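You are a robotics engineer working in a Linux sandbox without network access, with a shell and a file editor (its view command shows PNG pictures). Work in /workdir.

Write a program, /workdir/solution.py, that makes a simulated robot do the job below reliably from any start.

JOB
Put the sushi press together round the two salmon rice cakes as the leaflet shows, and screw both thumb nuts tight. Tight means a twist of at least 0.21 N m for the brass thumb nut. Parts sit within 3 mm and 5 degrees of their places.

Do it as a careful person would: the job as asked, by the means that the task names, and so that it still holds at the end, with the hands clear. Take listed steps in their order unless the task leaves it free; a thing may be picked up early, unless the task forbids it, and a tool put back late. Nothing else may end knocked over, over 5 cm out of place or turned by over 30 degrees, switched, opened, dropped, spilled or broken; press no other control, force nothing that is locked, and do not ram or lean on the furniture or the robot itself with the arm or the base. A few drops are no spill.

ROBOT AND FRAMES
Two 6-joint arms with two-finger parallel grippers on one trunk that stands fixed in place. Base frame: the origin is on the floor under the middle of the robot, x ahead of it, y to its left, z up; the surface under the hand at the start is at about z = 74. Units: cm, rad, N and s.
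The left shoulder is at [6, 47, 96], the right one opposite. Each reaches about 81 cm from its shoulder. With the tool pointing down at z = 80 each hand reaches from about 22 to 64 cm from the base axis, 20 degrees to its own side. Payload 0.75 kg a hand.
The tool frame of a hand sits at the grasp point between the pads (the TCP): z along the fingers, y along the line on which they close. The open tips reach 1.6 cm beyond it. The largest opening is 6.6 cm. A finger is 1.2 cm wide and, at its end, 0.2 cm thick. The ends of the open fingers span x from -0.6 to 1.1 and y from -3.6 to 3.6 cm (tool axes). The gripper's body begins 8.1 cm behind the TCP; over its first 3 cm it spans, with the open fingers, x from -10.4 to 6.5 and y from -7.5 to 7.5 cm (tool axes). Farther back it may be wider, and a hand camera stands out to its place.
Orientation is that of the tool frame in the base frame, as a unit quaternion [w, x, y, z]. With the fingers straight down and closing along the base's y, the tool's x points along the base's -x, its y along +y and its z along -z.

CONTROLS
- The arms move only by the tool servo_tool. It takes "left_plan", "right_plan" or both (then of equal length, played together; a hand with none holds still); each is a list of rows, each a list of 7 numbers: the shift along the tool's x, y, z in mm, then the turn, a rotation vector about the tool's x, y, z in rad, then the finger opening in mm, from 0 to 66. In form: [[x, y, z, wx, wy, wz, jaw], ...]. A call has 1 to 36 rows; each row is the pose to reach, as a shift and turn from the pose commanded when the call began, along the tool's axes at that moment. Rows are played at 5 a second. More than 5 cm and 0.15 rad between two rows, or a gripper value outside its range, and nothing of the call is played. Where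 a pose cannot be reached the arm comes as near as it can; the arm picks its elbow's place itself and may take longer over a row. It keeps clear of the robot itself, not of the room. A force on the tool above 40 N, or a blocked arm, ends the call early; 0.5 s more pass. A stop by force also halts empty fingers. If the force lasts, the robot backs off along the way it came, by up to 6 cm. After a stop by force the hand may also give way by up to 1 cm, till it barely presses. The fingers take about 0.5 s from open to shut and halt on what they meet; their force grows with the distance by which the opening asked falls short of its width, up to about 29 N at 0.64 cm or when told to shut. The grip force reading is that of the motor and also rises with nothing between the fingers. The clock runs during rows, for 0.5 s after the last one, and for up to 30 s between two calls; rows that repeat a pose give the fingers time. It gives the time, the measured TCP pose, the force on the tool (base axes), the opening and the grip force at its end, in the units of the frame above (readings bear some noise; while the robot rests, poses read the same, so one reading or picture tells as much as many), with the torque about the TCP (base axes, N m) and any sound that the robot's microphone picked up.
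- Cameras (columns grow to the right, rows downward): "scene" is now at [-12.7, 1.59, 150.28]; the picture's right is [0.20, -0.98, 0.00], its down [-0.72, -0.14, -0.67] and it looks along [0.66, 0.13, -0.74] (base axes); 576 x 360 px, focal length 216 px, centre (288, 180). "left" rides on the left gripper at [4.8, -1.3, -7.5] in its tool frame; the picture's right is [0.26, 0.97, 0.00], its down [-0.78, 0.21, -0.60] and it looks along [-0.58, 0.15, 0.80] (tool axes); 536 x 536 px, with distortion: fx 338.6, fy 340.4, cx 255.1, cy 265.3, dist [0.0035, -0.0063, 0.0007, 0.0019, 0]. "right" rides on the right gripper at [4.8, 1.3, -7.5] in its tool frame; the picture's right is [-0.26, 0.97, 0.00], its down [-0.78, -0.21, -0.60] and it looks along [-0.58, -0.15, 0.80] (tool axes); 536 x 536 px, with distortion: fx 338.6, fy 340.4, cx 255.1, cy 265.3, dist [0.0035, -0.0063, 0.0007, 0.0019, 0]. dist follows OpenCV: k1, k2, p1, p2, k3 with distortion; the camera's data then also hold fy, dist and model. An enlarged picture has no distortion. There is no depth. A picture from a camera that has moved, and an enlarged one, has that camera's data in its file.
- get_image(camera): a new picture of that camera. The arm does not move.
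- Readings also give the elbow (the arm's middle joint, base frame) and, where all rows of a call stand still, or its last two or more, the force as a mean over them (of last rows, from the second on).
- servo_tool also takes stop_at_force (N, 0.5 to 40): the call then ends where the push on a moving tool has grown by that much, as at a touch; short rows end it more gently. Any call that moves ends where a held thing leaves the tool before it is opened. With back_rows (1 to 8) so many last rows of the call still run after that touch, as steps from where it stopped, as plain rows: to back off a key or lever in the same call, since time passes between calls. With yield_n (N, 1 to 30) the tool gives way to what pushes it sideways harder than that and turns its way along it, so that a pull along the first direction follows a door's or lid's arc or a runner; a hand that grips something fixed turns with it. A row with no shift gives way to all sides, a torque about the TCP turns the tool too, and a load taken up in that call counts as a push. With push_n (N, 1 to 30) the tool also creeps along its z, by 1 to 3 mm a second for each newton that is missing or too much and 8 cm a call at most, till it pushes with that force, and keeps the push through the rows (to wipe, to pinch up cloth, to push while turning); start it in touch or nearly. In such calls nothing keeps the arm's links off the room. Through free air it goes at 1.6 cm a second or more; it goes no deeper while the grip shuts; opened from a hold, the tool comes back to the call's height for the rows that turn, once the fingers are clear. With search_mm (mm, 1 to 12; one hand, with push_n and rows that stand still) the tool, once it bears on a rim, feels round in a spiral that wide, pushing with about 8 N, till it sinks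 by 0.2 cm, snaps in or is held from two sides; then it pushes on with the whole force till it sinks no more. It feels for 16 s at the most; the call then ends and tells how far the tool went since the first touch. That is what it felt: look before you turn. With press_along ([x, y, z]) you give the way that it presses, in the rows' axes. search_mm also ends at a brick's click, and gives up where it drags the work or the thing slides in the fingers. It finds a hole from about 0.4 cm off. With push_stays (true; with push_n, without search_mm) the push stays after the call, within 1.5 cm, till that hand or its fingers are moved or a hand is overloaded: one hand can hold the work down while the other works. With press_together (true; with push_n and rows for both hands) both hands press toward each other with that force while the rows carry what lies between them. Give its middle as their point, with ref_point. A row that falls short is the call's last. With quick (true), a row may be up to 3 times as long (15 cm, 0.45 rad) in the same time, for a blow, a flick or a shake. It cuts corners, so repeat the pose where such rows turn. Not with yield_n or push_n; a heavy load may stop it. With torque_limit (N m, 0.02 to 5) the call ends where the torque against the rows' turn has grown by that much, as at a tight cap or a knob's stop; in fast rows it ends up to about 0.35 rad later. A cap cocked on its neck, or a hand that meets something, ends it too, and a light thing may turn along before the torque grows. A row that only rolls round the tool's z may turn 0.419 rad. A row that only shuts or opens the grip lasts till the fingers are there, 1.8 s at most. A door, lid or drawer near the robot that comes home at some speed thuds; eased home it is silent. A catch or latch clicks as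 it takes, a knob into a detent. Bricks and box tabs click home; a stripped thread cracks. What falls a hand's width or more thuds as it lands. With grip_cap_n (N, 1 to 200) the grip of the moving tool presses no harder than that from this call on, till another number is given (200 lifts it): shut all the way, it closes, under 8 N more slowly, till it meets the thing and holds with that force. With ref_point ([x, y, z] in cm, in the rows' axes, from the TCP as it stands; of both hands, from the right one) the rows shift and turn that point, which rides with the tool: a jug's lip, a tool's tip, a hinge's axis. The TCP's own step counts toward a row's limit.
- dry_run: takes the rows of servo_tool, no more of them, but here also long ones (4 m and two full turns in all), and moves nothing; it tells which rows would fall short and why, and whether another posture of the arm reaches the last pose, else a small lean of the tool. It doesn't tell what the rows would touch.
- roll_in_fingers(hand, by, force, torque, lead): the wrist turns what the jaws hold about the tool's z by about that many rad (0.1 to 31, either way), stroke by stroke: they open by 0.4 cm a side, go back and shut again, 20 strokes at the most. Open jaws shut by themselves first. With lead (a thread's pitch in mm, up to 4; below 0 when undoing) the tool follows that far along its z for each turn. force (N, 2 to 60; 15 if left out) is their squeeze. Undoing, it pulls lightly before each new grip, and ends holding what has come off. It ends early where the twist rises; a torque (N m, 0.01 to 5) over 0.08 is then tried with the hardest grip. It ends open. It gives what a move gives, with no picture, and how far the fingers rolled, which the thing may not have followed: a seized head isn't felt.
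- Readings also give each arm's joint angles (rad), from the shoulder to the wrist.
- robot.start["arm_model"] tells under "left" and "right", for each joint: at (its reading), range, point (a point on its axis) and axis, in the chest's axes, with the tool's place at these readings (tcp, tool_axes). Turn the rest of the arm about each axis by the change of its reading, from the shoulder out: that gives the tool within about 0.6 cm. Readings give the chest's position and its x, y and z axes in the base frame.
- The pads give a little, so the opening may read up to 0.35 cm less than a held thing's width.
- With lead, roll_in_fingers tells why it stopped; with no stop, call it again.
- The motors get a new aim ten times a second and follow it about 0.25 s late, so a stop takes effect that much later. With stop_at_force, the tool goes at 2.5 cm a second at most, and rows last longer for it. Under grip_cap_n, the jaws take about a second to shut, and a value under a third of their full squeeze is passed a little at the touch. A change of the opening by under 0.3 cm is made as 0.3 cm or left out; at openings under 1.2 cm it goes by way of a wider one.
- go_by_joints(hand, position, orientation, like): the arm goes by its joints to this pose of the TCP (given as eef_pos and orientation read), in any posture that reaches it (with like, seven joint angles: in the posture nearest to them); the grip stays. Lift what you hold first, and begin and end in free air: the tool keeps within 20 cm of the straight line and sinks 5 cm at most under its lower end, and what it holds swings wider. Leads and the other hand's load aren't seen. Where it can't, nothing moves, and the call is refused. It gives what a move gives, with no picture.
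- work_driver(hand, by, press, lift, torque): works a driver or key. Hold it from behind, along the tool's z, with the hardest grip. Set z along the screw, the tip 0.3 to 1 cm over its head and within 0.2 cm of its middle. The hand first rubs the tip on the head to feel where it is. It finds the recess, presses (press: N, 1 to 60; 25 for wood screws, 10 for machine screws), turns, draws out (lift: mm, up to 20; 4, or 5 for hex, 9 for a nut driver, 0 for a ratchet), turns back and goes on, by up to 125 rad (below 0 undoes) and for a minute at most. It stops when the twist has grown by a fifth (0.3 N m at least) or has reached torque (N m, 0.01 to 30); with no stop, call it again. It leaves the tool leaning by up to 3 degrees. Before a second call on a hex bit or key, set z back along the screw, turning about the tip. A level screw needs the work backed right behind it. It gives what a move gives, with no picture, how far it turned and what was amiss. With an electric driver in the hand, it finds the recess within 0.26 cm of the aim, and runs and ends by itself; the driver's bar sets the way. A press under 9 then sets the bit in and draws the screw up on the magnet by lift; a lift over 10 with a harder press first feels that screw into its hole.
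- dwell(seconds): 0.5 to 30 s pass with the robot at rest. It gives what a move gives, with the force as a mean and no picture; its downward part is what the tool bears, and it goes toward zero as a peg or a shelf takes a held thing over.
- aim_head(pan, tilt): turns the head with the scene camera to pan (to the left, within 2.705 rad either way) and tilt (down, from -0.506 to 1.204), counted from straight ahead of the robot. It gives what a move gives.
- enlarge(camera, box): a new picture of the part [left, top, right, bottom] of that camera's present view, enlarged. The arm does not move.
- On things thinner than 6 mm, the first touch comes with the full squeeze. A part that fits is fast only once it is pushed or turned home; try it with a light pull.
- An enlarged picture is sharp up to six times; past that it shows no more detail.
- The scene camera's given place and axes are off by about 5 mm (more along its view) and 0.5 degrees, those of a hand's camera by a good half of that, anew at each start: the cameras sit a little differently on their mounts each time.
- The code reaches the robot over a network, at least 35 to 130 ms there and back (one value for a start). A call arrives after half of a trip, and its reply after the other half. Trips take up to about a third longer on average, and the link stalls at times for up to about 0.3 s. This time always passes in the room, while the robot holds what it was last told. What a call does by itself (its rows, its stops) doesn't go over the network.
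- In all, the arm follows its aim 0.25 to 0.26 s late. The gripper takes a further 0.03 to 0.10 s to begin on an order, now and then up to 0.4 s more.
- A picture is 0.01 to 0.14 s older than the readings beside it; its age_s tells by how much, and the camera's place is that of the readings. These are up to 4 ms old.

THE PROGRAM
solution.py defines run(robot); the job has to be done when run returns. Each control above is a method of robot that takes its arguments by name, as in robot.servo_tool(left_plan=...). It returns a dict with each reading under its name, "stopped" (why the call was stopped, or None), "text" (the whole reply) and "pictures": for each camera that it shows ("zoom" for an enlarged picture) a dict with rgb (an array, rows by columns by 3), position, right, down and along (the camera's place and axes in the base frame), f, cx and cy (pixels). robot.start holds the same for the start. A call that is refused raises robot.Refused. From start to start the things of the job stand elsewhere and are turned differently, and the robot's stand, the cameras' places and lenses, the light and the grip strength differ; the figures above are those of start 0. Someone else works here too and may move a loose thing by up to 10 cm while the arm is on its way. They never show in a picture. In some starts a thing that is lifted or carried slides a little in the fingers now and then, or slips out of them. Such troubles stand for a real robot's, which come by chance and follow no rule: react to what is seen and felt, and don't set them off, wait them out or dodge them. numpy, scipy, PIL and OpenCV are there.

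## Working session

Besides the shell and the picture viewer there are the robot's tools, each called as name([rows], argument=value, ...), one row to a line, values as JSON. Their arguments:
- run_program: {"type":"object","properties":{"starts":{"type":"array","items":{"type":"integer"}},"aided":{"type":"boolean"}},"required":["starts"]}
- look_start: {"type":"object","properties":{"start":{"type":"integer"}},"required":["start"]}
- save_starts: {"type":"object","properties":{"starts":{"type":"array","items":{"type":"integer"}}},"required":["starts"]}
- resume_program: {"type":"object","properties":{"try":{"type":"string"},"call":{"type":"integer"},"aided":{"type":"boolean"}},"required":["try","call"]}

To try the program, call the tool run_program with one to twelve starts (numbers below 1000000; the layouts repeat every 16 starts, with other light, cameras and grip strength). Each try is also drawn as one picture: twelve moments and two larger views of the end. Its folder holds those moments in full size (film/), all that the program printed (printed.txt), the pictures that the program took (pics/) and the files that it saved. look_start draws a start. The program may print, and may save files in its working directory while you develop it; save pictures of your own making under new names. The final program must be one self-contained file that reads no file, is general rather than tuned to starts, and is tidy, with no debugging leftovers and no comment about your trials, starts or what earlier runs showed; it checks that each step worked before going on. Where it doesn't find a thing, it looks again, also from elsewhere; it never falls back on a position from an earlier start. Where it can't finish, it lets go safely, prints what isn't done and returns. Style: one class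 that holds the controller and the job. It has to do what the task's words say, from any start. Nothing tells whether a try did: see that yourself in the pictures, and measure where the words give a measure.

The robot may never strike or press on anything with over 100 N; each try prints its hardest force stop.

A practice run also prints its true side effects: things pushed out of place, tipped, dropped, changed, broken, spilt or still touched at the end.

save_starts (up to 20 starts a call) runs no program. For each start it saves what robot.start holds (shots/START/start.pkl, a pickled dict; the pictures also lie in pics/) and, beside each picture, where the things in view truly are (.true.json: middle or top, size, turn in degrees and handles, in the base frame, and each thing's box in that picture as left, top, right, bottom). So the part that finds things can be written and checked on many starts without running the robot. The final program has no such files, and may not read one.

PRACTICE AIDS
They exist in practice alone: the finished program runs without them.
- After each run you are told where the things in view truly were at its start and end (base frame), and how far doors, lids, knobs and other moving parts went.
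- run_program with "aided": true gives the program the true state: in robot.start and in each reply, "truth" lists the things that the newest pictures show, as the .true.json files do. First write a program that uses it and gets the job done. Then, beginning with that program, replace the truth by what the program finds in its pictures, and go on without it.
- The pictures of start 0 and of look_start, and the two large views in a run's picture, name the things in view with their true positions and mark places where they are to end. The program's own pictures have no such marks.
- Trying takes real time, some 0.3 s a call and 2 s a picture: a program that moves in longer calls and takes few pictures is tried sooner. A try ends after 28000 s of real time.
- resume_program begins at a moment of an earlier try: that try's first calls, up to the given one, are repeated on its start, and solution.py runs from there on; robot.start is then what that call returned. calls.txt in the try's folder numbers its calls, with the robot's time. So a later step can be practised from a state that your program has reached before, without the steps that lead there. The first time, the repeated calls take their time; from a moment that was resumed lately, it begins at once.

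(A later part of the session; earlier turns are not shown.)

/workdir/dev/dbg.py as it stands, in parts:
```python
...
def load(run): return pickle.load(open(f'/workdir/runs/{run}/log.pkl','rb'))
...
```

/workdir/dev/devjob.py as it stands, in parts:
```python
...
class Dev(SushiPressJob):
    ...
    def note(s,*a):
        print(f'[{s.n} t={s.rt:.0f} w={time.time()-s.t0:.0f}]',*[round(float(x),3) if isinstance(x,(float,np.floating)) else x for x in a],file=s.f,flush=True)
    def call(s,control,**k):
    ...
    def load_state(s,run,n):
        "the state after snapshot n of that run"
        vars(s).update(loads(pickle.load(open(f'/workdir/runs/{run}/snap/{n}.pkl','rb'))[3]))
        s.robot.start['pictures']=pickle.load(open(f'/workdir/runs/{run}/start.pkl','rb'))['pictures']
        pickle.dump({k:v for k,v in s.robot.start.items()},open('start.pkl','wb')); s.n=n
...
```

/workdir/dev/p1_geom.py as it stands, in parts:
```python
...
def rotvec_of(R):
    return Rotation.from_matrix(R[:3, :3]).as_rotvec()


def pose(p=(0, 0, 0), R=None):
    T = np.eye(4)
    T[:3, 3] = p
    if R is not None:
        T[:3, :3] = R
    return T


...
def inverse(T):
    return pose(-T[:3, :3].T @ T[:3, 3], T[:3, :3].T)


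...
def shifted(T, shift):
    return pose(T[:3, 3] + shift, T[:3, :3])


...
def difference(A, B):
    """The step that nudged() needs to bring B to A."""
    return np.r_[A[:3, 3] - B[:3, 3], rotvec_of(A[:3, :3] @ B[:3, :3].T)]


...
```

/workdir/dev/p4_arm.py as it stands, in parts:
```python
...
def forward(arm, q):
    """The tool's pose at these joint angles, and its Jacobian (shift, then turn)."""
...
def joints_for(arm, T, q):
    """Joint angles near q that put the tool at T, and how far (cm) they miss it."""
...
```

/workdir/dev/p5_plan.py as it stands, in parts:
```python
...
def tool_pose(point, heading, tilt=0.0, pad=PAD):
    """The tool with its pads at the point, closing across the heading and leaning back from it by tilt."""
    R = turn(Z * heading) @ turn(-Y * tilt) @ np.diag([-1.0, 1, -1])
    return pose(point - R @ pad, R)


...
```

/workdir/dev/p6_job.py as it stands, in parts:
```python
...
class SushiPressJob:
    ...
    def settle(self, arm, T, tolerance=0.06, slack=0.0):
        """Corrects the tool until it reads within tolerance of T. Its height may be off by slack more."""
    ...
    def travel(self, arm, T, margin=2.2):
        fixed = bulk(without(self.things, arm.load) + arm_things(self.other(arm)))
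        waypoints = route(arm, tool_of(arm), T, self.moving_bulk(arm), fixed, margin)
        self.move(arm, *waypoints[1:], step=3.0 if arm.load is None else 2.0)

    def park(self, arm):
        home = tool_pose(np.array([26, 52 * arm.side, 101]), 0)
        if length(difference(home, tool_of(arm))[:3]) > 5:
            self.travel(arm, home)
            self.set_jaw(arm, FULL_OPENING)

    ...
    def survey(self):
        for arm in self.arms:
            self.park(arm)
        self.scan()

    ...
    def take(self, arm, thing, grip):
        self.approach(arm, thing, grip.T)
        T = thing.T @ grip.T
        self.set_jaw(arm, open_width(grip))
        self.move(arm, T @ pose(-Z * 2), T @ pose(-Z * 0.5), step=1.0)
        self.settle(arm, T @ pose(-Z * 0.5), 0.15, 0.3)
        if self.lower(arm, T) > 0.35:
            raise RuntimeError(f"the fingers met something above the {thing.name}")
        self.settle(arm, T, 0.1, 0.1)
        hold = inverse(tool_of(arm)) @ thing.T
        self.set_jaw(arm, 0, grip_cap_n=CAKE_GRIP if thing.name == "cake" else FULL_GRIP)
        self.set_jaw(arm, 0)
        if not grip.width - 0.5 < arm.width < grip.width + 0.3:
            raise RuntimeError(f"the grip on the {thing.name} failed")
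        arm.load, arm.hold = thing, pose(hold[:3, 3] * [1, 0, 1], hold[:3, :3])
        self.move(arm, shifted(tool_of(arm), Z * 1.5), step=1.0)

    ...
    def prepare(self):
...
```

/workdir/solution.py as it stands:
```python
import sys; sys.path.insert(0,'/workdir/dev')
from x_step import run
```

```bash
cd /workdir/runs/009*; tail -3 notes.txt; python3 - <<'EOF'
import pickle,numpy as np
o=pickle.load(open('out.pkl','rb'))
f=lambda v:' '.join(f'{x:5.1f}' for x in v)
for p,c in zip(o,o[1:]):
    if c[0][0]!='j' or c[0] in('j0','j3','j4','j2'): print(f'{c[0]:5s}','dc',f((c[2]-p[2])*1000),'|dq',f((c[3]-p[3])*1000),'|lag',f((c[3]-c[2])*1000), '|dr',' '.join(f'{x:3.0f}' for x in (c[4]-p[4])*1000))
EOF
```

```text
[10 t=5 w=9] scan 15  
[161 t=135 w=41] end
dwell dc   0.0   0.1  -0.1  -0.0   0.0   0.0 |dq   1.2   2.6  -0.5   1.0   1.7   0.9 |lag  -2.2   6.1   6.9   1.0  -0.2  -2.1 |dr   1   0   2   0  -2   0
step  dc  10.4   7.6  -5.6 -10.1  -5.0   0.3 |dq  10.8   5.0   2.1  -8.5  -5.0   1.2 |lag  -1.9   3.4  14.6   2.6  -0.2  -1.2 |dr  11   7   0  -9  -4   2
dwell dc  -0.0  -0.0   0.0   0.0  -0.0  -0.0 |dq  -0.2   0.3  -0.2   0.0  -0.1  -0.2 |lag  -2.1   3.8  14.4   2.6  -0.3  -1.3 |dr   0   0   0   0   0   0
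step  dc -18.6  -1.8 -10.0  -5.9  -4.4  -2.5 |dq -15.8   0.8  -2.7  -5.5  -4.6   0.1 |lag   0.8   6.3  21.7   3.0  -0.5   1.3 |dr -16   0   0  -5  -7   0
dwell dc  -0.0  -0.0   0.0   0.0  -0.0  -0.0 |dq   0.0  -0.8   0.7  -0.6  -1.9   0.2 |lag   0.8   5.5  22.4   2.4  -2.4   1.5 |dr   0   0  -2  -2   0   0
step  dc   3.3   8.3  -1.0  10.9  -5.3   2.8 |dq   0.0   3.4  -1.6   3.5  -4.7  -1.0 |lag  -2.5   0.5  21.8  -5.0  -1.8  -2.4 |dr   0   2  -2   5  -5   2
dwell dc   0.0   0.0  -0.0  -0.0   0.0   0.0 |dq  -0.7   2.3  -2.6   2.5   1.7   1.4 |lag  -3.2   2.9  19.2  -2.5  -0.1  -1.0 |dr   0   2   0   0   0   0
step  dc   7.2   0.8  -5.9  -7.4  -3.7   1.8 |dq   4.7   0.7  -5.4  -0.4  -3.7  -0.8 |lag  -5.7   2.8  19.8   4.5  -0.1  -3.5 |dr   4   1  -7   0  -2   0
dwell dc   0.0   0.0  -0.0  -0.0   0.0   0.0 |dq   0.3   0.3  -1.0  -0.6  -1.2   0.4 |lag  -5.4   3.1  18.8   3.9  -1.3  -3.0 |dr   0   2  -1   0   0   0
step  dc  -8.1  -1.7  -1.3   4.3   1.7   2.8 |dq   0.4   0.8  -3.4  -0.2   2.6   3.3 |lag   3.1   5.6  16.6  -0.6  -0.4  -2.5 |dr   0   0  -2   0   2   2
dwell dc   0.0   0.0  -0.0  -0.0   0.0   0.0 |dq  -0.0   0.4  -1.1  -0.0   0.6  -0.0 |lag   3.0   6.0  15.6  -0.6   0.2  -2.5 |dr   0   0  -2   2   0   0
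step  dc  -5.2  -1.0   6.3  11.9 -10.1  12.1 |dq  -6.0  -0.7   1.6  11.7  -4.3  12.3 |lag   2.2   6.4  10.9  -0.9   6.0  -2.3 |dr  -6   0   0  10  -3  12
dwell dc   0.0   0.0  -0.0  -0.0   0.0   0.0 |dq  -0.0   0.5  -0.8  -0.0   0.3  -0.0 |lag   2.2   6.9  10.1  -0.9   6.4  -2.3 |dr   0   0   0   0   0   0
step  dc  10.8   6.3   2.1  -2.5  11.7  15.7 |dq   5.4   5.2   0.1  -0.2   4.4  14.3 |lag  -3.2   5.8   8.1   1.4  -0.9  -3.7 |dr   6   5   0   0   5  16
dwell dc  -0.0   0.0  -0.0   0.0   0.0  -0.0 |dq  -0.1   1.2  -1.9   0.6   2.6  -1.9 |lag  -3.3   7.1   6.2   2.1   1.7  -5.6 |dr   0   0  -2   0   2   0
step  dc  14.4  10.4   3.0  -9.6  -0.1   5.3 |dq  15.6   4.1   5.6  -8.4  -5.9   6.1 |lag  -2.1   0.8   8.9   3.3  -4.1  -4.8 |dr  15   6   7  -7  -7   5
dwell dc   0.0  -0.0   0.0  -0.0  -0.0   0.0 |dq  -0.1   0.1   1.3   0.0  -1.3  -0.2 |lag  -2.2   0.8  10.1   3.3  -5.4  -5.0 |dr   0   0   2   0   0   0
step  dc -10.3   3.2   3.4   5.5  -9.4  -5.3 |dq  -3.1   4.6   1.1   0.8  -3.8   1.0 |lag   5.0   2.2   7.8  -1.4   0.3   1.3 |dr  -3   5   0   0  -6  -2
dwell dc   0.0   0.1  -0.1   0.0   0.0   0.0 |dq  -0.1  -0.0   1.0   0.0  -1.0  -0.2 |lag   4.9   2.1   9.0  -1.4  -0.8   1.1 |dr   0   0   0   0   0   0
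step  dc  -3.5  -9.4  13.9  -4.0   2.6  -2.1 |dq  -5.6   1.5   7.2  -2.0   4.6  -3.9 |lag   2.8  13.0   2.3   0.5   1.2  -0.7 |dr  -7   0   9   0   4  -3
dwell dc  -0.0  -0.0   0.0   0.0  -0.0  -0.0 |dq  -0.1  -0.7   1.5   0.0  -0.8  -0.1 |lag   2.7  12.4   3.8   0.5   0.4  -0.9 |dr   0   0   0   0   2   0
step  dc  12.7  10.5   5.2 -17.6   0.4   5.5 |dq   8.2   0.6   8.4 -15.9  -2.7   2.8 |lag  -1.7   2.5   7.0   2.3  -2.6  -3.5 |dr   9   2   8 -19  -4   3
dwell dc  -0.0   0.0  -0.0  -0.0   0.0  -0.0 |dq   1.0   1.3  -1.3  -1.5   2.5   1.5 |lag  -0.7   3.8   5.7   0.8  -0.2  -2.1 |dr   1   0   0   0   0   0
zero  dc   0.0  -0.0   0.0   0.0  -0.0   0.0 |dq  -0.1  -0.1   0.8   0.0  -0.7  -0.1 |lag  -0.9   3.7   6.5   0.8  -0.9  -2.2 |dr   0   0   0   0   0   0
zero  dc  -0.0  -0.0   0.0   0.0  -0.0  -0.0 |dq  -0.3   0.0   0.3   0.0  -0.3  -0.3 |lag  -1.1   3.8   6.8   0.8  -1.2  -2.5 |dr   0   0   2   0   0   0
zero  dc   0.0  -0.0   0.0  -0.0  -0.0   0.0 |dq   0.2  -0.0   0.7  -0.0  -0.7   0.2 |lag  -1.0   3.8   7.5   0.8  -1.9  -2.4 |dr   0   0   0   0   0   0
zero  dc   0.0  -0.0   0.0   0.0  -0.0   0.0 |dq  -0.1  -0.1   0.8   0.0  -0.7  -0.1 |lag  -1.1   3.7   8.3   0.8  -2.7  -2.5 |dr   0   0   0   0   0   0
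zero  dc   0.0   0.1  -0.1  -0.0   0.0   0.0 |dq   0.2  -0.0   0.7  -0.0  -0.7   0.2 |lag  -1.0   3.6   9.2   0.9  -3.4  -2.3 |dr   0   0   0   0   0   0
zero  dc  -0.0  -0.0   0.0   0.0  -0.0  -0.0 |dq  -0.1  -0.1   0.8   0.0  -0.7  -0.1 |lag  -1.1   3.5  10.0   0.9  -4.2  -2.5 |dr   0   1   0   0   0   0
j0    dc   2.0  -0.0   0.0   0.0  -0.0  -0.0 |dq   0.3   0.7  -0.5  -0.0  -0.2   0.3 |lag  -2.8   4.2   9.5   0.8  -4.3  -2.2 |dr   0   0   2   0  -2   2
j0    dc   2.0  -0.0   0.0  -0.0  -0.0   0.0 |dq   2.6  -0.1   1.2   0.4   0.8   2.5 |lag  -2.2   4.1  10.6   1.3  -3.5   0.3 |dr   4   0   0   0   0   3
j0    dc   2.0  -0.0   0.0  -0.0  -0.0   0.0 |dq   1.1   0.3   0.8  -0.2  -1.2   3.9 |lag  -3.1   4.4  11.5   1.1  -4.7   4.1 |dr   0   0   0   0   0   2
j0    dc   2.0   0.0  -0.0   0.0   0.0  -0.0 |dq   2.7   2.7  -4.4   0.6   3.6  -1.9 |lag  -2.5   7.1   7.1   1.7  -1.1   2.2 |dr   3   0   0   0   0  -2
j0    dc   2.0  -0.0   0.0  -0.0  -0.0   0.0 |dq   0.7  -0.0   0.4  -0.1  -0.4   0.7 |lag  -3.8   7.1   7.5   1.6  -1.5   3.0 |dr   0   2   0   0   0   0
j0    dc   2.0  -0.0   0.0  -0.0  -0.0   0.0 |dq   3.5  -0.6   1.7  -0.1  -1.2   0.7 |lag  -2.3   6.5   9.2   1.5  -2.6   3.7 |dr   4   0   0   0   0   2
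j0    dc   2.0  -0.0   0.0   0.0  -0.0  -0.0 |dq   1.7  -0.3   0.8  -2.0   0.1  -0.5 |lag  -2.6   6.2  10.0  -0.6  -2.6   3.2 |dr   2   0   0   0   2   0
j0    dc   2.0   0.0  -0.0  -0.0   0.0   0.0 |dq   2.4   0.4  -1.4   2.6   2.3  -1.1 |lag  -2.2   6.6   8.6   2.0  -0.3   2.1 |dr   3   0   0   0   0   0
j0    dc   2.0  -0.0   0.0   0.0  -0.0  -0.0 |dq   1.6  -0.5   1.2  -2.1  -0.0   0.5 |lag  -2.6   6.1   9.8  -0.1  -0.3   2.6 |dr   0   0  -2   0   2   0
j0    dc   2.0   0.0  -0.0  -0.0   0.0   0.0 |dq   3.1   0.6  -1.1  -0.1   0.4   0.4 |lag  -1.5   6.7   8.7  -0.2   0.1   3.0 |dr   4   0   0  -2   0   0
j0    dc  -2.0  -0.0   0.0  -0.0  -0.0   0.0 |dq   0.4   0.4  -0.4  -0.0  -0.0   0.4 |lag   0.9   7.1   8.3  -0.2   0.0   3.4 |dr   0   0   0   0   0   0
j0    dc  -2.0  -0.0   0.0  -0.0  -0.0   0.0 |dq   0.0   0.0   0.0   0.0   0.0   0.0 |lag   2.9   7.1   8.3  -0.2   0.0   3.4 |dr   0   0   0   0   0   0
j0    dc  -2.0  -0.0   0.0  -0.0  -0.0   0.0 |dq   0.0   0.1   0.2   0.0  -0.3  -0.0 |lag   4.9   7.2   8.5  -0.2  -0.2   3.4 |dr   0   2   0   0   0   0
j0    dc  -2.0  -0.0   0.0   0.0  -0.0  -0.0 |dq  -1.9   0.1   0.6   0.1  -0.6  -1.9 |lag   5.0   7.3   9.1  -0.1  -0.9   1.5 |dr  -2   0   0   0   0  -2
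j0    dc  -2.0  -0.0   0.0   0.0  -0.0  -0.0 |dq  -2.2   0.4  -0.3   0.2  -0.0  -2.2 |lag   4.8   7.7   8.8   0.1  -0.9  -0.8 |dr  -2   0   0   0   0  -1
j0    dc  -2.0   0.0  -0.0   0.0   0.0   0.0 |dq  -4.2  -0.4   0.2   1.5  -2.2  -0.2 |lag   2.6   7.2   9.0   1.6  -3.2  -1.0 |dr  -3   0   0   0  -2   0
j0    dc  -2.0  -0.0   0.0  -0.0  -0.0  -0.0 |dq  -0.8   0.5  -0.5  -2.0   0.7   0.9 |lag   3.8   7.7   8.5  -0.4  -2.5  -0.1 |dr  -2   0   0   2   0   0
j0    dc  -2.0  -0.0   0.0  -0.0  -0.0   0.0 |dq  -2.6  -0.2   1.7   2.1  -2.1   1.2 |lag   3.2   7.6  10.2   1.7  -4.6   1.1 |dr  -2   0   0   0  -2   0
j0    dc  -2.0   0.0  -0.0   0.0   0.0  -0.0 |dq  -3.8   0.3  -0.5   0.3   0.2  -3.9 |lag   1.5   7.8   9.7   1.9  -4.4  -2.7 |dr  -3   0   0   0   0  -4
j0    dc  -2.0   0.0  -0.0  -0.0   0.0   0.0 |dq   1.0   0.5  -0.8  -3.0   5.2   4.7 |lag   4.5   8.3   8.9  -1.1   0.9   2.0 |dr   0   0   0   0   4   5
j2    dc   0.0   0.0   2.0  -0.0   0.0   0.0 |dq   0.2  -0.6   0.1  -0.2   6.8   0.3 |lag   2.7  30.7   7.0  -0.2   1.1   1.6 |dr   0   0   0   0   6   0
j2    dc  -0.0   0.0   2.0   0.0   0.0   0.0 |dq  -0.1  -0.5   0.1   0.0   0.3  -0.1 |lag   2.6  30.2   5.2  -0.2   1.5   1.4 |dr   0   0   0   0   0   0
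j2    dc   0.0   0.0   2.0  -0.0   0.0   0.0 |dq   0.0   0.0  -0.0  -0.0   0.0   1.1 |lag   2.6  30.3   3.1  -0.2   1.5   2.6 |dr   0   0   0   0   0   0
j2    dc  -0.0  -0.0   2.0   0.0  -0.0  -0.0 |dq  -0.7  -0.4   7.4   0.7  -5.0  -1.0 |lag   1.9  29.8   8.5   0.5  -3.4   1.6 |dr   0   0   7   0  -4   0
j2    dc   0.0   0.0   2.0  -0.0   0.0   0.0 |dq   0.4   1.2  -0.1  -0.8   3.3   0.7 |lag   2.4  31.0   6.4  -0.4  -0.1   2.3 |dr   0  -2   2   0   2   0
j2    dc  -0.0   0.0   2.0  -0.0   0.0   0.0 |dq   0.0  -0.7   0.5  -0.0   0.2   0.0 |lag   2.4  30.3   4.9  -0.4   0.0   2.3 |dr   0   0   0   0   0   0
j2    dc  -0.0   0.0   2.0   0.0   0.0   0.0 |dq  -0.1  -0.4   0.3   0.0   0.1  -0.1 |lag   2.3  30.0   3.2  -0.4   0.1   2.2 |dr   0   0   2   0   0   0
j2    dc  -0.0   0.0   2.0   0.0   0.0  -0.0 |dq  -0.1  -0.3   1.9   0.0  -1.6  -0.1 |lag   2.2  29.6   3.1  -0.3  -1.5   2.1 |dr   0   0   1   0  -2   0
j2    dc  -0.0  -0.0   2.0   0.0  -0.0  -0.0 |dq   0.2  -0.5   6.0  -0.8  -1.1   0.4 |lag   2.3  29.1   7.2  -1.1  -2.6   2.5 |dr   0   0   4   0   0   0
j2    dc  -0.0   0.0   2.0   0.0   0.0  -0.0 |dq  -0.1  -0.8   2.8   0.0  -2.0  -0.1 |lag   2.3  28.3   7.9  -1.1  -4.6   2.4 |dr   0   0   2   0   0   0
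j2    dc   0.0  -0.0  -2.0  -0.0  -0.0  -0.0 |dq   0.0  -0.6   0.7   0.0  -0.1   0.0 |lag   2.3  27.7  10.6  -1.1  -4.7   2.4 |dr   0  -2   0   2   0   0
j2    dc   0.0   0.0  -2.0   0.0   0.0   0.0 |dq  -1.1   0.8  -3.6   3.3   6.0  -2.1 |lag   1.2  28.6   9.0   2.2   1.3   0.4 |dr  -2   0   0   0   4   0
j2    dc  -0.0  -0.0  -2.0   0.0  -0.0  -0.0 |dq  -0.4  -0.9   1.0   0.2  -6.4  -0.5 |lag   0.8  27.7  12.0   2.4  -5.1  -0.2 |dr   2   0   0  -2  -6   0
j2    dc   0.0  -0.0  -2.0  -0.0  -0.0  -0.0 |dq   0.0  -0.2  -0.3   0.0   0.5   0.0 |lag   0.8  27.4  13.7   2.4  -4.5  -0.2 |dr   0   0   0   0  -1   0
j2    dc  -0.0  -0.0  -2.0  -0.0  -0.0  -0.0 |dq   0.4   0.7  -2.0  -1.4   3.8   0.9 |lag   1.3  28.2  13.7   0.9  -0.8   0.7 |dr  -2   0   0   0   1   0
j2    dc   0.0   0.0  -2.0  -0.0   0.0   0.0 |dq   1.0  -0.8  -3.4  -1.3   0.4   1.4 |lag   2.3  27.3  12.3  -0.3  -0.4   2.2 |dr   0   0  -6   0   4   0
j2    dc  -0.0   0.0  -2.0   0.0   0.0   0.0 |dq  -0.7  -0.5  -3.0   1.4   0.9  -1.1 |lag   1.6  26.9  11.3   1.1   0.6   1.1 |dr   0  -2  -1   0   0   0
j2    dc   0.0  -0.0  -2.0  -0.0  -0.0  -0.0 |dq  -0.0   0.4  -1.0  -0.0   0.6  -0.0 |lag   1.5  27.2  12.3   1.1   1.2   1.0 |dr   0   0  -2   0   0   0
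j2    dc  -0.0  -0.0  -2.0   0.0  -0.0  -0.0 |dq   0.1  -1.9   1.0  -1.2  -2.9   0.5 |lag   1.6  25.3  15.3  -0.2  -1.7   1.5 |dr   0   0  -2   0   0   0
j2    dc   0.0  -0.0  -2.0  -0.0  -0.0   0.0 |dq  -0.0   0.2  -1.3  -0.0   1.2  -0.0 |lag   1.6  25.5  16.0  -0.2  -0.5   1.5 |dr   0   0   0   0   0   0
j3    dc  -0.0   0.0  -0.0   2.0   0.0  -0.0 |dq   0.4   0.0  -1.0  -0.0   1.0   0.4 |lag   2.0  25.5  15.0  -2.2   0.5   1.9 |dr   0   0   0   0   0   0
j3    dc  -0.0   0.0  -0.0   2.0   0.0   0.0 |dq  -0.3  -0.5   0.3   4.1  -0.9  -1.5 |lag   1.7  24.9  15.2  -0.1  -0.4   0.4 |dr   0   0   0   4   0   0
j3    dc  -0.0   0.0  -0.0   2.0   0.0  -0.0 |dq  -0.3   0.3  -0.9   0.0   0.6  -0.3 |lag   1.4  25.3  14.3  -2.1   0.2   0.1 |dr   0   0  -2   0   0   0
j3    dc  -0.0   0.0  -0.0   2.0   0.0  -0.0 |dq   0.1   0.8  -2.8  -0.0   2.0   0.1 |lag   1.5  26.1  11.5  -4.1   2.2   0.2 |dr   0  -1   0   0   0   0
j3    dc   0.0   0.0  -0.0   2.0   0.0   0.0 |dq   1.0  -1.1   0.6   1.3  -2.0   2.2 |lag   2.5  25.0  12.2  -4.8   0.1   2.4 |dr   0   0  -1   3   0   0
j3    dc  -0.0   0.0  -0.0   2.0   0.0  -0.0 |dq  -0.2   0.1  -0.5   0.0   0.4  -0.2 |lag   2.3  25.1  11.6  -6.8   0.6   2.3 |dr   0   0   0   0   0   0
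j3    dc  -0.0   0.0  -0.0   2.0   0.0  -0.0 |dq  -0.6  -0.3  -0.1   2.1  -0.2  -1.3 |lag   1.7  24.7  11.5  -6.7   0.4   1.0 |dr   0   0   0   0   0   0
j3    dc   0.0  -0.0   0.0   2.0  -0.0   0.0 |dq   0.5  -1.4   2.1   1.3  -3.3   2.8 |lag   2.2  23.3  13.7  -7.4  -2.8   3.8 |dr   0   0   0   4   0   0
j3    dc  -0.0   0.0  -0.0   2.0   0.0  -0.0 |dq  -0.0  -0.2  -0.3  -0.0   0.5   0.0 |lag   2.2  23.1  13.3  -9.4  -2.3   3.8 |dr   0   0   0   0   0   0
j3    dc   0.0   0.0  -0.0   2.0   0.0   0.0 |dq  -0.2  -0.9   1.1  10.8  -1.1  -3.6 |lag   2.0  22.2  14.4  -0.6  -3.4   0.2 |dr   0   0   0   9   0  -1
j3    dc   0.0   0.0  -0.0  -2.0   0.0   0.0 |dq  -0.8   1.2  -2.8   2.7   2.9  -1.5 |lag   1.2  23.5  11.6   4.0  -0.5  -1.3 |dr   0   0   0   1   0   0
j3    dc  -0.0  -0.0   0.0  -2.0  -0.0  -0.0 |dq   0.7   0.1  -0.5  -7.3  -1.7   2.9 |lag   1.9  23.5  11.1  -1.3  -2.2   1.6 |dr   0   0   0  -5  -2   0
j3    dc   0.0   0.0  -0.0  -2.0   0.0   0.0 |dq   0.0  -0.1  -0.2  -0.0   0.3   0.0 |lag   1.9  23.4  10.9   0.7  -1.9   1.6 |dr   0  -2   0   0   0   0
j3    dc   0.0  -0.0   0.0  -2.0  -0.0   0.0 |dq   0.1  -1.2   1.7  -0.6  -2.5   0.2 |lag   2.0  22.2  12.6   2.1  -4.4   1.9 |dr   0   0   0  -2   0   0
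j3    dc   0.0   0.0  -0.0  -2.0   0.0   0.0 |dq  -0.0  -0.1  -0.2  -0.0   0.3   0.0 |lag   2.0  22.1  12.5   4.1  -4.1   1.9 |dr   0   0   0   0   0   0
j3    dc   0.0   0.0  -0.0  -2.0   0.0   0.0 |dq   0.0  -0.2  -0.3  -0.0   0.5   0.0 |lag   2.0  21.9  12.1   6.0  -3.6   1.9 |dr   0   0   0   0  -2   0
j3    dc  -0.0   0.0  -0.0  -2.0   0.0  -0.0 |dq  -0.3   1.0  -2.0 -10.0   3.9  -1.6 |lag   1.7  22.9  10.2  -2.0   0.4   0.3 |dr   0   0   0  -8   4   0
j3    dc   0.0   0.0  -0.0  -2.0   0.0   0.0 |dq  -0.0   0.4  -1.0  -0.0   0.6  -0.0 |lag   1.6  23.3   9.2   0.0   1.0   0.3 |dr   0   0  -2   0   0   0
j3    dc   0.0  -0.0   0.0  -2.0  -0.0   0.0 |dq  -0.5  -1.9   2.7   1.4  -3.3   0.7 |lag   1.1  21.4  11.9   3.4  -2.3   1.0 |dr   0   0   0  -2   0   0
j3    dc   0.0   0.0  -0.0  -2.0   0.0   0.0 |dq  -0.2   0.1  -0.5   0.0   0.4  -0.2 |lag   1.0  21.5  11.3   5.4  -1.9   0.8 |dr   0   0   0   0   0   0
j4    dc  -0.0   0.0  -0.0   0.0   2.0  -0.0 |dq   0.3   0.5  -1.2  -2.0   1.3   1.0 |lag   1.3  22.0  10.2   3.4  -2.6   1.8 |dr   0   0   0   0   0   0
j4    dc  -0.0  -0.0   0.0   0.0   2.0  -0.0 |dq  -0.0  -0.1  -0.2  -0.0   0.3   0.0 |lag   1.3  21.9  10.0   3.4  -4.3   1.8 |dr   0   0   0   0   0   0
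j4    dc  -0.0   0.0  -0.0   0.0   2.0  -0.0 |dq   0.6  -0.8  -0.3  -2.8   6.0  -0.2 |lag   1.9  21.1   9.7   0.6  -0.3   1.6 |dr   0  -2   0  -2   5   0
j4    dc  -0.0  -0.0   0.0   0.0   2.0  -0.0 |dq  -0.2   0.1  -0.5   0.0   0.4  -0.2 |lag   1.7  21.2   9.2   0.6  -1.9   1.5 |dr   0   0   0   0   0   0
j4    dc   0.0  -0.0   0.0  -0.0   2.0   0.0 |dq   0.1   0.2  -0.6  -0.0   0.5   0.1 |lag   1.8  21.4   8.6   0.6  -3.4   1.6 |dr   0   0  -2   0   0   0
j4    dc  -0.0  -0.0   0.0   0.0   2.0  -0.0 |dq  -0.8  -0.8   1.0   0.1  -0.2  -2.0 |lag   1.0  20.6   9.5   0.6  -5.6  -0.4 |dr   0   0   2  -2   2   0
j4    dc  -0.0  -0.0   0.0   0.0   2.0  -0.0 |dq   0.5  -0.1   0.2  -2.0   0.5   1.1 |lag   1.5  20.5   9.7  -1.4  -7.1   0.8 |dr   0   0  -2  -1   0   0
j4    dc  -0.0  -0.0   0.0   0.0   2.0  -0.0 |dq   0.0   0.0  -0.0  -0.0   0.0   0.0 |lag   1.5  20.5   9.7  -1.4  -9.1   0.8 |dr   0   0   2   0   2   0
j4    dc  -0.0   0.0  -0.0   0.0   2.0   0.0 |dq  -0.5   0.0   0.1   0.5   8.1  -0.6 |lag   1.0  20.5   9.9  -0.9  -3.0   0.1 |dr   0   0  -2   1   7   0
j4    dc   0.0   0.0  -0.0   0.0   2.0   0.0 |dq  -0.2   1.2  -2.5   0.6   3.2  -0.4 |lag   0.7  21.7   7.4  -0.3  -1.8  -0.3 |dr   0   0   0   0   1   0
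j4    dc   0.0   0.0  -0.0  -0.0  -2.0   0.0 |dq   0.0  -0.6   0.7  -0.0  -0.1   0.0 |lag   0.8  21.1   8.1  -0.3   0.1  -0.3 |dr   0   0   0   0   0   0
j4    dc  -0.0   0.0  -0.0  -0.0  -2.0   0.0 |dq  -0.0   0.4  -1.0  -0.0   0.6  -0.0 |lag   0.7  21.5   7.0  -0.3   2.7  -0.3 |dr   0   0   0   0   0   0
j4    dc  -0.0   0.0  -0.0   0.0  -2.0  -0.0 |dq  -0.2   0.1  -0.5   0.0   0.4  -0.2 |lag   0.6  21.6   6.5  -0.3   5.2  -0.4 |dr   0   0   0   0   0   0
j4    dc   0.0  -0.0   0.0  -0.0  -2.0   0.0 |dq  -0.5  -1.8   2.8   1.4  -3.5   0.2 |lag   0.0  19.8   9.3   1.1   3.7  -0.3 |dr   0   0   0   0   0   0
j4    dc   0.0   0.0  -0.0  -0.0  -2.0   0.0 |dq   1.4   0.9  -2.9  -2.1   2.6   2.1 |lag   1.5  20.6   6.4  -1.0   8.3   1.8 |dr   0   0  -2   0   0   0
j4    dc   0.0   0.0  -0.0  -0.0  -2.0   0.0 |dq   0.2  -0.9   1.3  -0.6  -2.3   0.4 |lag   1.7  19.7   7.7  -1.6   8.0   2.2 |dr   0   0   0   0   0   0
j4    dc   0.0   0.0  -0.0  -0.0  -2.0   0.0 |dq  -0.0   0.3  -1.2  -0.0   0.9  -0.0 |lag   1.7  20.0   6.5  -1.6  10.9   2.2 |dr   0   0   0   0   0   0
j4    dc  -0.0  -0.0   0.0   0.0  -2.0  -0.0 |dq  -1.3   0.6  -2.1   3.7  -7.9  -3.5 |lag   0.4  20.6   4.5   2.1   5.0  -1.4 |dr  -2   0   0   4 -10  -2
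j4    dc  -0.0   0.0  -0.0   0.0  -2.0  -0.0 |dq   0.0   0.0   0.0   0.0   0.0   0.0 |lag   0.4  20.6   4.5   2.1   7.0  -1.4 |dr   0   0   0   0   0   0
j4    dc  -0.0   0.0  -0.0   0.0  -2.0  -0.0 |dq  -0.2   0.1  -0.6   0.0   0.4  -0.2 |lag   0.2  20.7   3.9   2.1   9.4  -1.5 |dr   0   0  -1   0   0   0
```

```bash
cd /workdir/dev; cat > x_step.py <<'EOF'
from devjob import *
import devjob
def script(j):
    j.verbose=False
    j.prepare(); j.survey()
    out=[]
    rng=np.random.default_rng(0)
    for a,T in ((j.arms[0],tool_pose(np.array([35,3,90.]),-1.4,0.1)),(j.arms[1],tool_pose(np.array([32,4,90.]),0.0,0.2))):
        j.travel(a,T)
        q0=joints_for(a,a.command,a.q)[0]
        def go(qs):
            poses=[forward(a,q)[0] for q in qs]
            rel=[inverse(a.command)@P for P in poses]
            r=j.call('servo_tool',**{a.name+'_plan':[[*map(float,10*P[:3,3]),*map(float,rotvec_of(P)),66.] for P in rel]}); a.command=poses[-1]; return r
        up=joints_for(a,shifted(a.command,Z*1.0),q0)[0]-q0
        j.note('up',up*1000)
        A=np.array([12,-45,-25,20,25,20])/1000; B=np.array([12,-45,25,20,25,20])/1000
        for tag,d,sh in (('A1',A,[1,1,0]),('A3',A,[1,1,.66,.33,0]),('B1',B,[1,1,0]),('B3',B,[1,1,.66,.33,0]),('Bs',B,[1,1,.6,.3,.1,0]),('up',up*1.5,[1,1,.66,.33,0])):
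            for i in range(9):
                qc=q0+rng.normal(0,0.003,6)
                go([qc+d*s for s in sh]+[qc])
                out.append((a.name,tag,qc,a.q.copy(),difference(forward(a,a.q)[0],forward(a,qc)[0])))
        j.park(a)
    pickle.dump(out,open('out.pkl','wb'))
def run(robot): devjob.run(robot,script)
EOF
cat > x_an.py <<'EOF'
import pickle,numpy as np,glob,sys
f=lambda v:' '.join(f'{x:5.1f}' for x in v)
for r in sys.argv[1:]:
  o=pickle.load(open(glob.glob(f'/workdir/runs/{r}*')[0]+'/out.pkl','rb'))
  for k in dict.fromkeys((x[0],x[1]) for x in o):
    L=np.array([(x[3]-x[2])*1000 for x in o if x[:2]==k])[1:]; E=np.array([x[4][:3]*10 for x in o if x[:2]==k])[1:]
    print(r,k[0][0],k[1],'lag',f(L.mean(0)),'|sd',f(L.std(0,ddof=1)),'| mm sd',f(E.std(0,ddof=1)))
EOF
```

```text
(no output)
```

run_program(starts=[0,5])

```text
start 0: the program ran to its end; ended at 217 s after 124 calls; force stops 0; side effects: none; picture: runs/010_start0/film.png
truly, at the start (base frame, cm): sushi press base middle [56.8, 3.0, 80.3], turned -90.0 degrees; long slotted board middle [41.0, 29.4, 76.4], turned -117.0 degrees; salmon rice cake middle [42.7, -20.0, 76.4], turned -61.0 degrees; pressing block middle [55.6, -15.0, 75.8], turned -94.0 degrees; long slotted board middle [51.6, 31.5, 76.4], turned -92.0 degrees; salmon rice cake middle [46.1, -27.3, 76.4], turned -68.0 degrees; pressing block middle [55.6, -26.6, 75.8], turned -86.0 degrees; short slotted board middle [66.2, 41.6, 76.1], turned 10.0 degrees; short slotted board middle [60.9, 33.8, 76.1], turned 13.0 degrees; short slotted board middle [60.8, 28.1, 76.1], turned -3.0 degrees; clamp bar middle [42.5, 5.4, 74.8], turned -104.0 degrees; brass thumb nut middle [62.1, -17.7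, 74.8], turned 89.0 degrees; brass thumb nut middle [64.9, -24.7, 74.8], turned 55.0 degrees; blue oblong platter middle [44.4, -23.7, 74.4], turned -65.0 degrees
truly, at the end (base frame, cm): sushi press base middle [56.8, 3.0, 80.3], turned -90.0 degrees; long slotted board middle [41.0, 29.4, 76.4], turned -117.0 degrees; salmon rice cake middle [42.7, -20.0, 76.4], turned -61.0 degrees; pressing block middle [55.6, -15.0, 75.8], turned -94.0 degrees; long slotted board middle [51.6, 31.5, 76.4], turned -92.0 degrees; salmon rice cake middle [46.1, -27.3, 76.4], turned -68.0 degrees; pressing block middle [55.6, -26.6, 75.8], turned -86.0 degrees; short slotted board middle [66.2, 41.6, 76.1], turned 10.0 degrees; short slotted board middle [60.9, 33.8, 76.1], turned 13.0 degrees; short slotted board middle [60.8, 28.1, 76.1], turned -3.0 degrees; clamp bar middle [42.5, 5.4, 74.8], turned -104.0 degrees; brass thumb nut middle [62.1, -17.7, 74.8], turned 89.0 degrees; brass thumb nut middle [64.9, -24.7, 74.8], turned 55.0 degrees; blue oblong platter middle [44.4, -23.7, 74.4], turned -65.0 degrees

start 5: the program ran to its end; ended at 221 s after 124 calls; force stops 0; side effects: none; picture: runs/010_start5/film.png
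truly, at the start (base frame, cm): sushi press base middle [55.8, 4.6, 80.3], turned -85.0 degrees; long slotted board middle [37.1, 33.7, 76.4], turned -102.0 degrees; salmon rice cake middle [43.7, -21.4, 76.4], turned -72.0 degrees; pressing block middle [56.2, -14.3, 75.8], turned -82.0 degrees; long slotted board middle [48.7, 32.0, 76.4], turned -102.0 degrees; salmon rice cake middle [45.6, -29.1, 76.4], turned -79.0 degrees; pressing block middle [58.0, -28.2, 75.8], turned -97.0 degrees; short slotted board middle [63.5, 42.0, 76.1], turned 34.0 degrees; short slotted board middle [69.3, 34.2, 76.1], turned 5.0 degrees; short slotted board middle [60.0, 24.1, 76.1], turned 30.0 degrees; clamp bar middle [39.9, 8.9, 74.8], turned -76.0 degrees; brass thumb nut middle [62.3, -16.0, 74.8], turned 101.0 degrees; brass thumb nut middle [67.6, -23.1, 74.8], turned 63.0 degrees; blue oblong platter middle [44.6, -25.2, 74.4], turned -76.0 degrees
truly, at the end (base frame, cm): sushi press base middle [55.8, 4.6, 80.3], turned -85.0 degrees; long slotted board middle [37.1, 33.7, 76.4], turned -102.0 degrees; salmon rice cake middle [43.7, -21.4, 76.4], turned -72.0 degrees; pressing block middle [56.2, -14.3, 75.8], turned -82.0 degrees; long slotted board middle [48.7, 32.0, 76.4], turned -102.0 degrees; salmon rice cake middle [45.6, -29.1, 76.4], turned -79.0 degrees; pressing block middle [58.0, -28.2, 75.8], turned -97.0 degrees; short slotted board middle [63.5, 42.0, 76.1], turned 34.0 degrees; short slotted board middle [69.3, 34.2, 76.1], turned 5.0 degrees; short slotted board middle [60.0, 24.1, 76.1], turned 30.0 degrees; clamp bar middle [39.9, 8.9, 74.8], turned -76.0 degrees; brass thumb nut middle [62.3, -16.0, 74.8], turned 101.0 degrees; brass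 thumb nut middle [67.6, -23.1, 74.8], turned 63.0 degrees; blue oblong platter middle [44.6, -25.2, 74.4], turned -76.0 degrees
```

```bash
cd /workdir/dev; grep -h up ../runs/010*/notes.txt; python3 x_an.py 010 011
```

```text
[11 t=17 w=12] up [ -0.01  -7.41 -21.1   -0.35  28.48   1.27]
[68 t=119 w=34] up [  0.    -1.96 -29.69   0.71  31.11  -5.87]
[11 t=18 w=12] up [ -0.01  -7.36 -21.15  -0.37  28.49   1.29]
[68 t=122 w=35] up [  0.01  -1.97 -29.66   0.68  31.1   -5.84]
010 l A1 lag   0.1   5.2   4.2   2.6   0.1   2.1 |sd   2.6   2.2   4.2   2.4   4.7   3.8 | mm sd   0.9   0.7   1.0
010 l A3 lag   1.3   6.7   1.6   1.2   2.2   2.1 |sd   1.6   0.7   2.2   1.7   2.3   3.0 | mm sd   0.6   0.8   0.7
010 l B1 lag  -0.5   4.4  19.5   3.7   2.0   0.9 |sd   1.5   2.6   4.8   3.1   5.0   3.2 | mm sd   0.7   0.9   1.1
010 l B3 lag   0.2   6.1  15.8   3.0   3.9   2.1 |sd   1.3   2.6   4.8   4.1   3.6   3.4 | mm sd   0.7   0.5   0.3
010 l Bs lag   0.7   6.3  15.2   4.4   3.7   2.2 |sd   0.9   3.5   6.5   1.9   5.1   1.6 | mm sd   0.6   0.9   0.4
010 l up lag  -0.2  12.2   0.2  -1.5   3.5   0.5 |sd   2.9   2.1   3.0   3.4   3.6   2.1 | mm sd   1.3   0.7   1.4
010 r A1 lag   0.2   5.3   9.1   2.7   2.1   3.2 |sd   1.0   5.5   9.7   1.6   8.3   1.8 | mm sd   0.7   0.8   1.6
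010 r A3 lag   2.3   6.7  10.5   1.8  -0.8   4.3 |sd   2.1   3.2   9.6   2.7   5.4   3.3 | mm sd   0.9   0.9   1.9
010 r B1 lag   2.1   7.8  13.5   0.3   6.0   2.6 |sd   1.3   3.0   7.0   1.4   5.6   2.0 | mm sd   0.9   0.2   0.8
010 r B3 lag   2.2   8.3  12.4   1.6   4.4   2.1 |sd   1.1   3.0   6.2   3.1   5.3   2.4 | mm sd   0.6   0.4   0.6
010 r Bs lag   1.4   6.1  15.0   4.9   4.5   1.8 |sd   1.3   3.9   7.3   2.4   5.9   1.7 | mm sd   0.5   0.7   0.9
010 r up lag  -0.1  14.0   2.3   1.4   5.3  -4.5 |sd   2.2   3.9   7.8   2.9   6.1   2.4 | mm sd   0.9   1.0   2.2Traceback (most recent call last):
  File "/workdir/dev/x_an.py", line 4, in <module>
    o=pickle.load(open(glob.glob(f'/workdir/runs/{r}*')[0]+'/out.pkl','rb'))
                       ~~~~~~~~~~~~~~~~~~~~~~~~~~~~~~~~^^^
IndexError: list index out of range
```

```bash
cd /workdir/dev
python3 - <<'EOF'
s=open('p6_job.py').read()
s=s.replace('''        self.settle(arm, T @ pose(-Z * 0.5), 0.15, 0.3)
''','''        self.settle(arm, T @ pose(-Z * 0.5), 0.2, 0.3)
''').replace("        self.settle(arm, T, 0.1, 0.1)\n","        self.settle(arm, T, 0.17, 0.1)\n")
open('p6_job.py','w').write(s)
EOF
echo "import sys; sys.path.insert(0,'/workdir/dev')
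from devjob import run" > ../solution.py
```

```text
(no output)
```

run_program(starts=[0])

```text
start 0: the program ran to its end; ended at 133 s after 82 calls; force stops 0; side effects: press side1 is still touched; picture: runs/011_start0/film.png
truly, at the start (base frame, cm): sushi press base middle [56.8, 3.0, 80.3], turned -90.0 degrees; long slotted board middle [41.0, 29.4, 76.4], turned -117.0 degrees; salmon rice cake middle [42.7, -20.0, 76.4], turned -61.0 degrees; pressing block middle [55.6, -15.0, 75.8], turned -94.0 degrees; long slotted board middle [51.6, 31.5, 76.4], turned -92.0 degrees; salmon rice cake middle [46.1, -27.3, 76.4], turned -68.0 degrees; pressing block middle [55.6, -26.6, 75.8], turned -86.0 degrees; short slotted board middle [66.2, 41.6, 76.1], turned 10.0 degrees; short slotted board middle [60.9, 33.8, 76.1], turned 13.0 degrees; short slotted board middle [60.8, 28.1, 76.1], turned -3.0 degrees; clamp bar middle [42.5, 5.4, 74.8], turned -104.0 degrees; brass thumb nut middle [62.1, -17.7, 74.8], turned 89.0 degrees; brass thumb nut middle [64.9, -24.7, 74.8], turned 55.0 degrees; blue oblong platter middle [44.4, -23.7, 74.4], turned -65.0 degrees
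truly, at the end (base frame, cm): sushi press base middle [32.1, 0.6, 80.3], turned -89.0 degrees; long slotted board middle [41.0, 29.4, 76.4], turned -117.0 degrees; salmon rice cake middle [42.7, -20.0, 76.4], turned -61.0 degrees; pressing block middle [55.6, -15.0, 75.8], turned -94.0 degrees; long slotted board middle [28.5, 0.7, 81.2], turned -89.0 degrees; salmon rice cake middle [46.1, -27.3, 76.4], turned -68.0 degrees; pressing block middle [55.6, -26.6, 75.8], turned -86.0 degrees; short slotted board middle [66.2, 41.6, 76.1], turned 10.0 degrees; short slotted board middle [60.9, 33.8, 76.1], turned 13.0 degrees; short slotted board middle [60.8, 28.1, 76.1], turned -3.0 degrees; clamp bar middle [48.7, 50.7, 74.8], turned 0.0 degrees; brass thumb nut middle [62.1, -17.7, 74.8], turned 89.0 degrees; brass thumb nut middle [64.9, -24.7, 74.8], turned 55.0 degrees; blue oblong platter middle [44.4, -23.7, 74.4], turned -65.0 degrees
EXC RuntimeError('the right hand has no clear way')
```

```bash
cd /workdir/runs/011_start0; cut -c1-180 notes.txt | sed -n '28,200p' | grep -v '^  \|^    '
```

```text
[35 t=50 w=25]    mv l 5 want [0. 0. 4.] err [-0.1   0.02 -0.11] [ 0.   0.2 -0.1] F [ 1. -0. -3.]
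[36 t=54 w=26]    mv l 17 want [-21.64  -0.02  22.46] err [-0.02 -0.05  0.09] [ 0.1 -0.7  0.3] F [3. 0. 1.]
[41 t=56 w=27] scan 15  []
[41 t=56 w=28] >> slide_base 
[42 t=62 w=29]    mv l 22 want [ 25.72 -35.08 -13.83] err [-0.1  -0.06 -0.11] [ 0.3  0.3 -0.2] F [ 0. -0.  2.]
[43 t=62 w=29] look l hand [ 0.37 -0.12 -0.18] [ 0.1  0.2 -0.3] le0.6
[44 t=63 w=30]    mv l 4 want [ 2.86 -0.59 -3.73] err [-0.06  0.17 -0.03] [0.5 0.3 0. ] F [-4.  3.  0.]
[45 t=63 w=30] look l hand [-0.03 -0.01 -0.02] [-0.1 -0.  -0.1] 
[47 t=70 w=32]    mv r 24 want [ 24.72  43.64 -13.95] err [-0.17  0.04 -0.07] [-0.2  0.4 -0. ] F [1. 1. 3.]
[48 t=70 w=32] look r hand [ 0.48  1.06 -0.34] [-3.4 -0.2  2. ] 
[49 t=72 w=33]    mv r 4 want [ 3.33 -0.3  -3.27] err [-0.12 -0.27 -0.25] [-0.2  0.5 -0.1] F [-5. -4.  0.]
[50 t=72 w=33] look r hand [ 0.01  0.09 -0.01] [-0.1  0.1 -0. ] 
[52 t=75 w=34]    mv l 5 want [ 1.3 -0.6 -3.6] err [-0.09  0.06 -0.05] [0.  0.2 0. ] F [-5.  3.  1.]
[53 t=77 w=34] grip left 1.63
[54 t=78 w=35]    mv r 5 want [ 1.81  0.59 -3.3 ] err [-0.11 -0.03 -0.19] [-0.3  0.3 -0.1] F [-4. -4.  1.]
[55 t=80 w=35] grip right 1.63
[56 t=86 w=38]    mv l 27 want [-24.69  -2.42   0.08] err [ 0.16 -0.04 -0.07] [-0.2 -0.1  0.4] F [ 3. -4. -2.]
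[56 t=86 w=38]    mv r 27 want [-24.69  -2.18   0.22] err [-0.07  0.01 -0.19] [ 0.1 -0.  -0.2] F [3. 6. 0.]
[57 t=87 w=38]    mv l 1 want [-0.16  0.04  0.07] err [-0.1  -0.02 -0.05] [-0.1  0.1  0.2] F [ 3. -6. -5.]
[57 t=87 w=38]    mv r 1 want [ 0.07 -0.01  0.19] err [-0.25  0.02 -0.16] [-0.3  0.4  0.2] F [-1.  2. -2.]
[58 t=88 w=39]    mv l 1 want [0.1  0.02 0.05] err [-0.06  0.04  0.02] [0.1 0.1 0. ] F [ 2. -3. -5.]
[58 t=88 w=39]    mv r 1 want [ 0.25 -0.02  0.16] err [-0.16  0.06 -0.03] [-0.  -0.1  0. ] F [ 1.  2. -2.]
[60 t=92 w=40]    mv l 6 want [-2.63  0.69  6.45] err [ 0.08  0.06 -0.08] [ 0.2 -0.  -0. ] F [ 2. -3. -2.]
[62 t=95 w=41]    mv r 6 want [-3.29 -0.9   6.11] err [ 0.07  0.04 -0.02] [-0. -0. -0.] F [ 2.  4. -3.]
[63 t=100 w=42]    mv l 21 want [-2.83 37.93 15.06] err [-0.09 -0.11 -0.14] [-0.   0.2  0.1] F [-2. -0. -2.]
[65 t=106 w=43]    mv r 20 want [ -2.32 -41.89  14.91] err [-0.04 -0.03 -0.02] [ 0.2 -0.1 -0.1] F [-2.  1. -3.]
[70 t=108 w=45] scan 15 sh0.82 []
[70 t=108 w=45] way long board ('left', np.float64(0.6050441508875201), np.float64(1.5217224251948532e-32))
[70 t=108 w=45] >> fit_part  long board
[70 t=108 w=45] >> take left long board 
[71 t=114 w=46]    mv l 25 want [ 25.5  -17.91 -16.12] err [ 0.01 -0.02 -0.06] [ 0.2  0.1 -0.2] F [0. 0. 1.]
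[72 t=114 w=47] look l hand [0.11 0.09 0.13] [ 0.2 -0.2  0.2] 
[73 t=116 w=47]    mv l 4 want [-0.26 -1.56 -5.08] err [-0.1  -0.02 -0.1 ] [ 0.   0.2 -0.2] F [-3.  0.  0.]
[74 t=116 w=48] look l hand [-0.04 -0.   -0.04] [0.1 0.  0. ] 
[76 t=119 w=48]    mv l 5 want [ 0.19  0.09 -3.25] err [ 0.03 -0.03  0.04] [ 0.1 -0.1 -0.3] F [ 1. -0.  2.]
[76 t=119 w=48] >> lower left 
[77 t=120 w=49]    mv l 1 want [-0.03  0.03 -0.3 ] err [ 0.    0.04 -0.02] [-0.1 -0.2 -0. ] F [ 1. -1.  2.]
[78 t=121 w=49]    mv l 1 want [-0.   -0.04 -0.22] err [-0.12  0.09 -0.13] [-0.   0.2 -0. ] F [-4.  2.  1.]
[79 t=122 w=49] grip left 1.07
[80 t=124 w=50] grip left 1.07
[81 t=125 w=50]    mv l 3 want [0.  0.  1.5] err [-0.17  0.07 -0.37] [0.3 0.4 0. ] F [ 1.  0. -4.]
[82 t=133 w=52]    mv l 35 want [-22.49 -31.16   3.64] err [-0.07  0.11 -0.03] [ 0.5 -0.  -0.3] F [ 0. -1.  2.]
[82 t=133 w=52] EXC Traceback (most recent call last):
RuntimeError: the right hand has no clear way

[82 t=133 w=52] end
```

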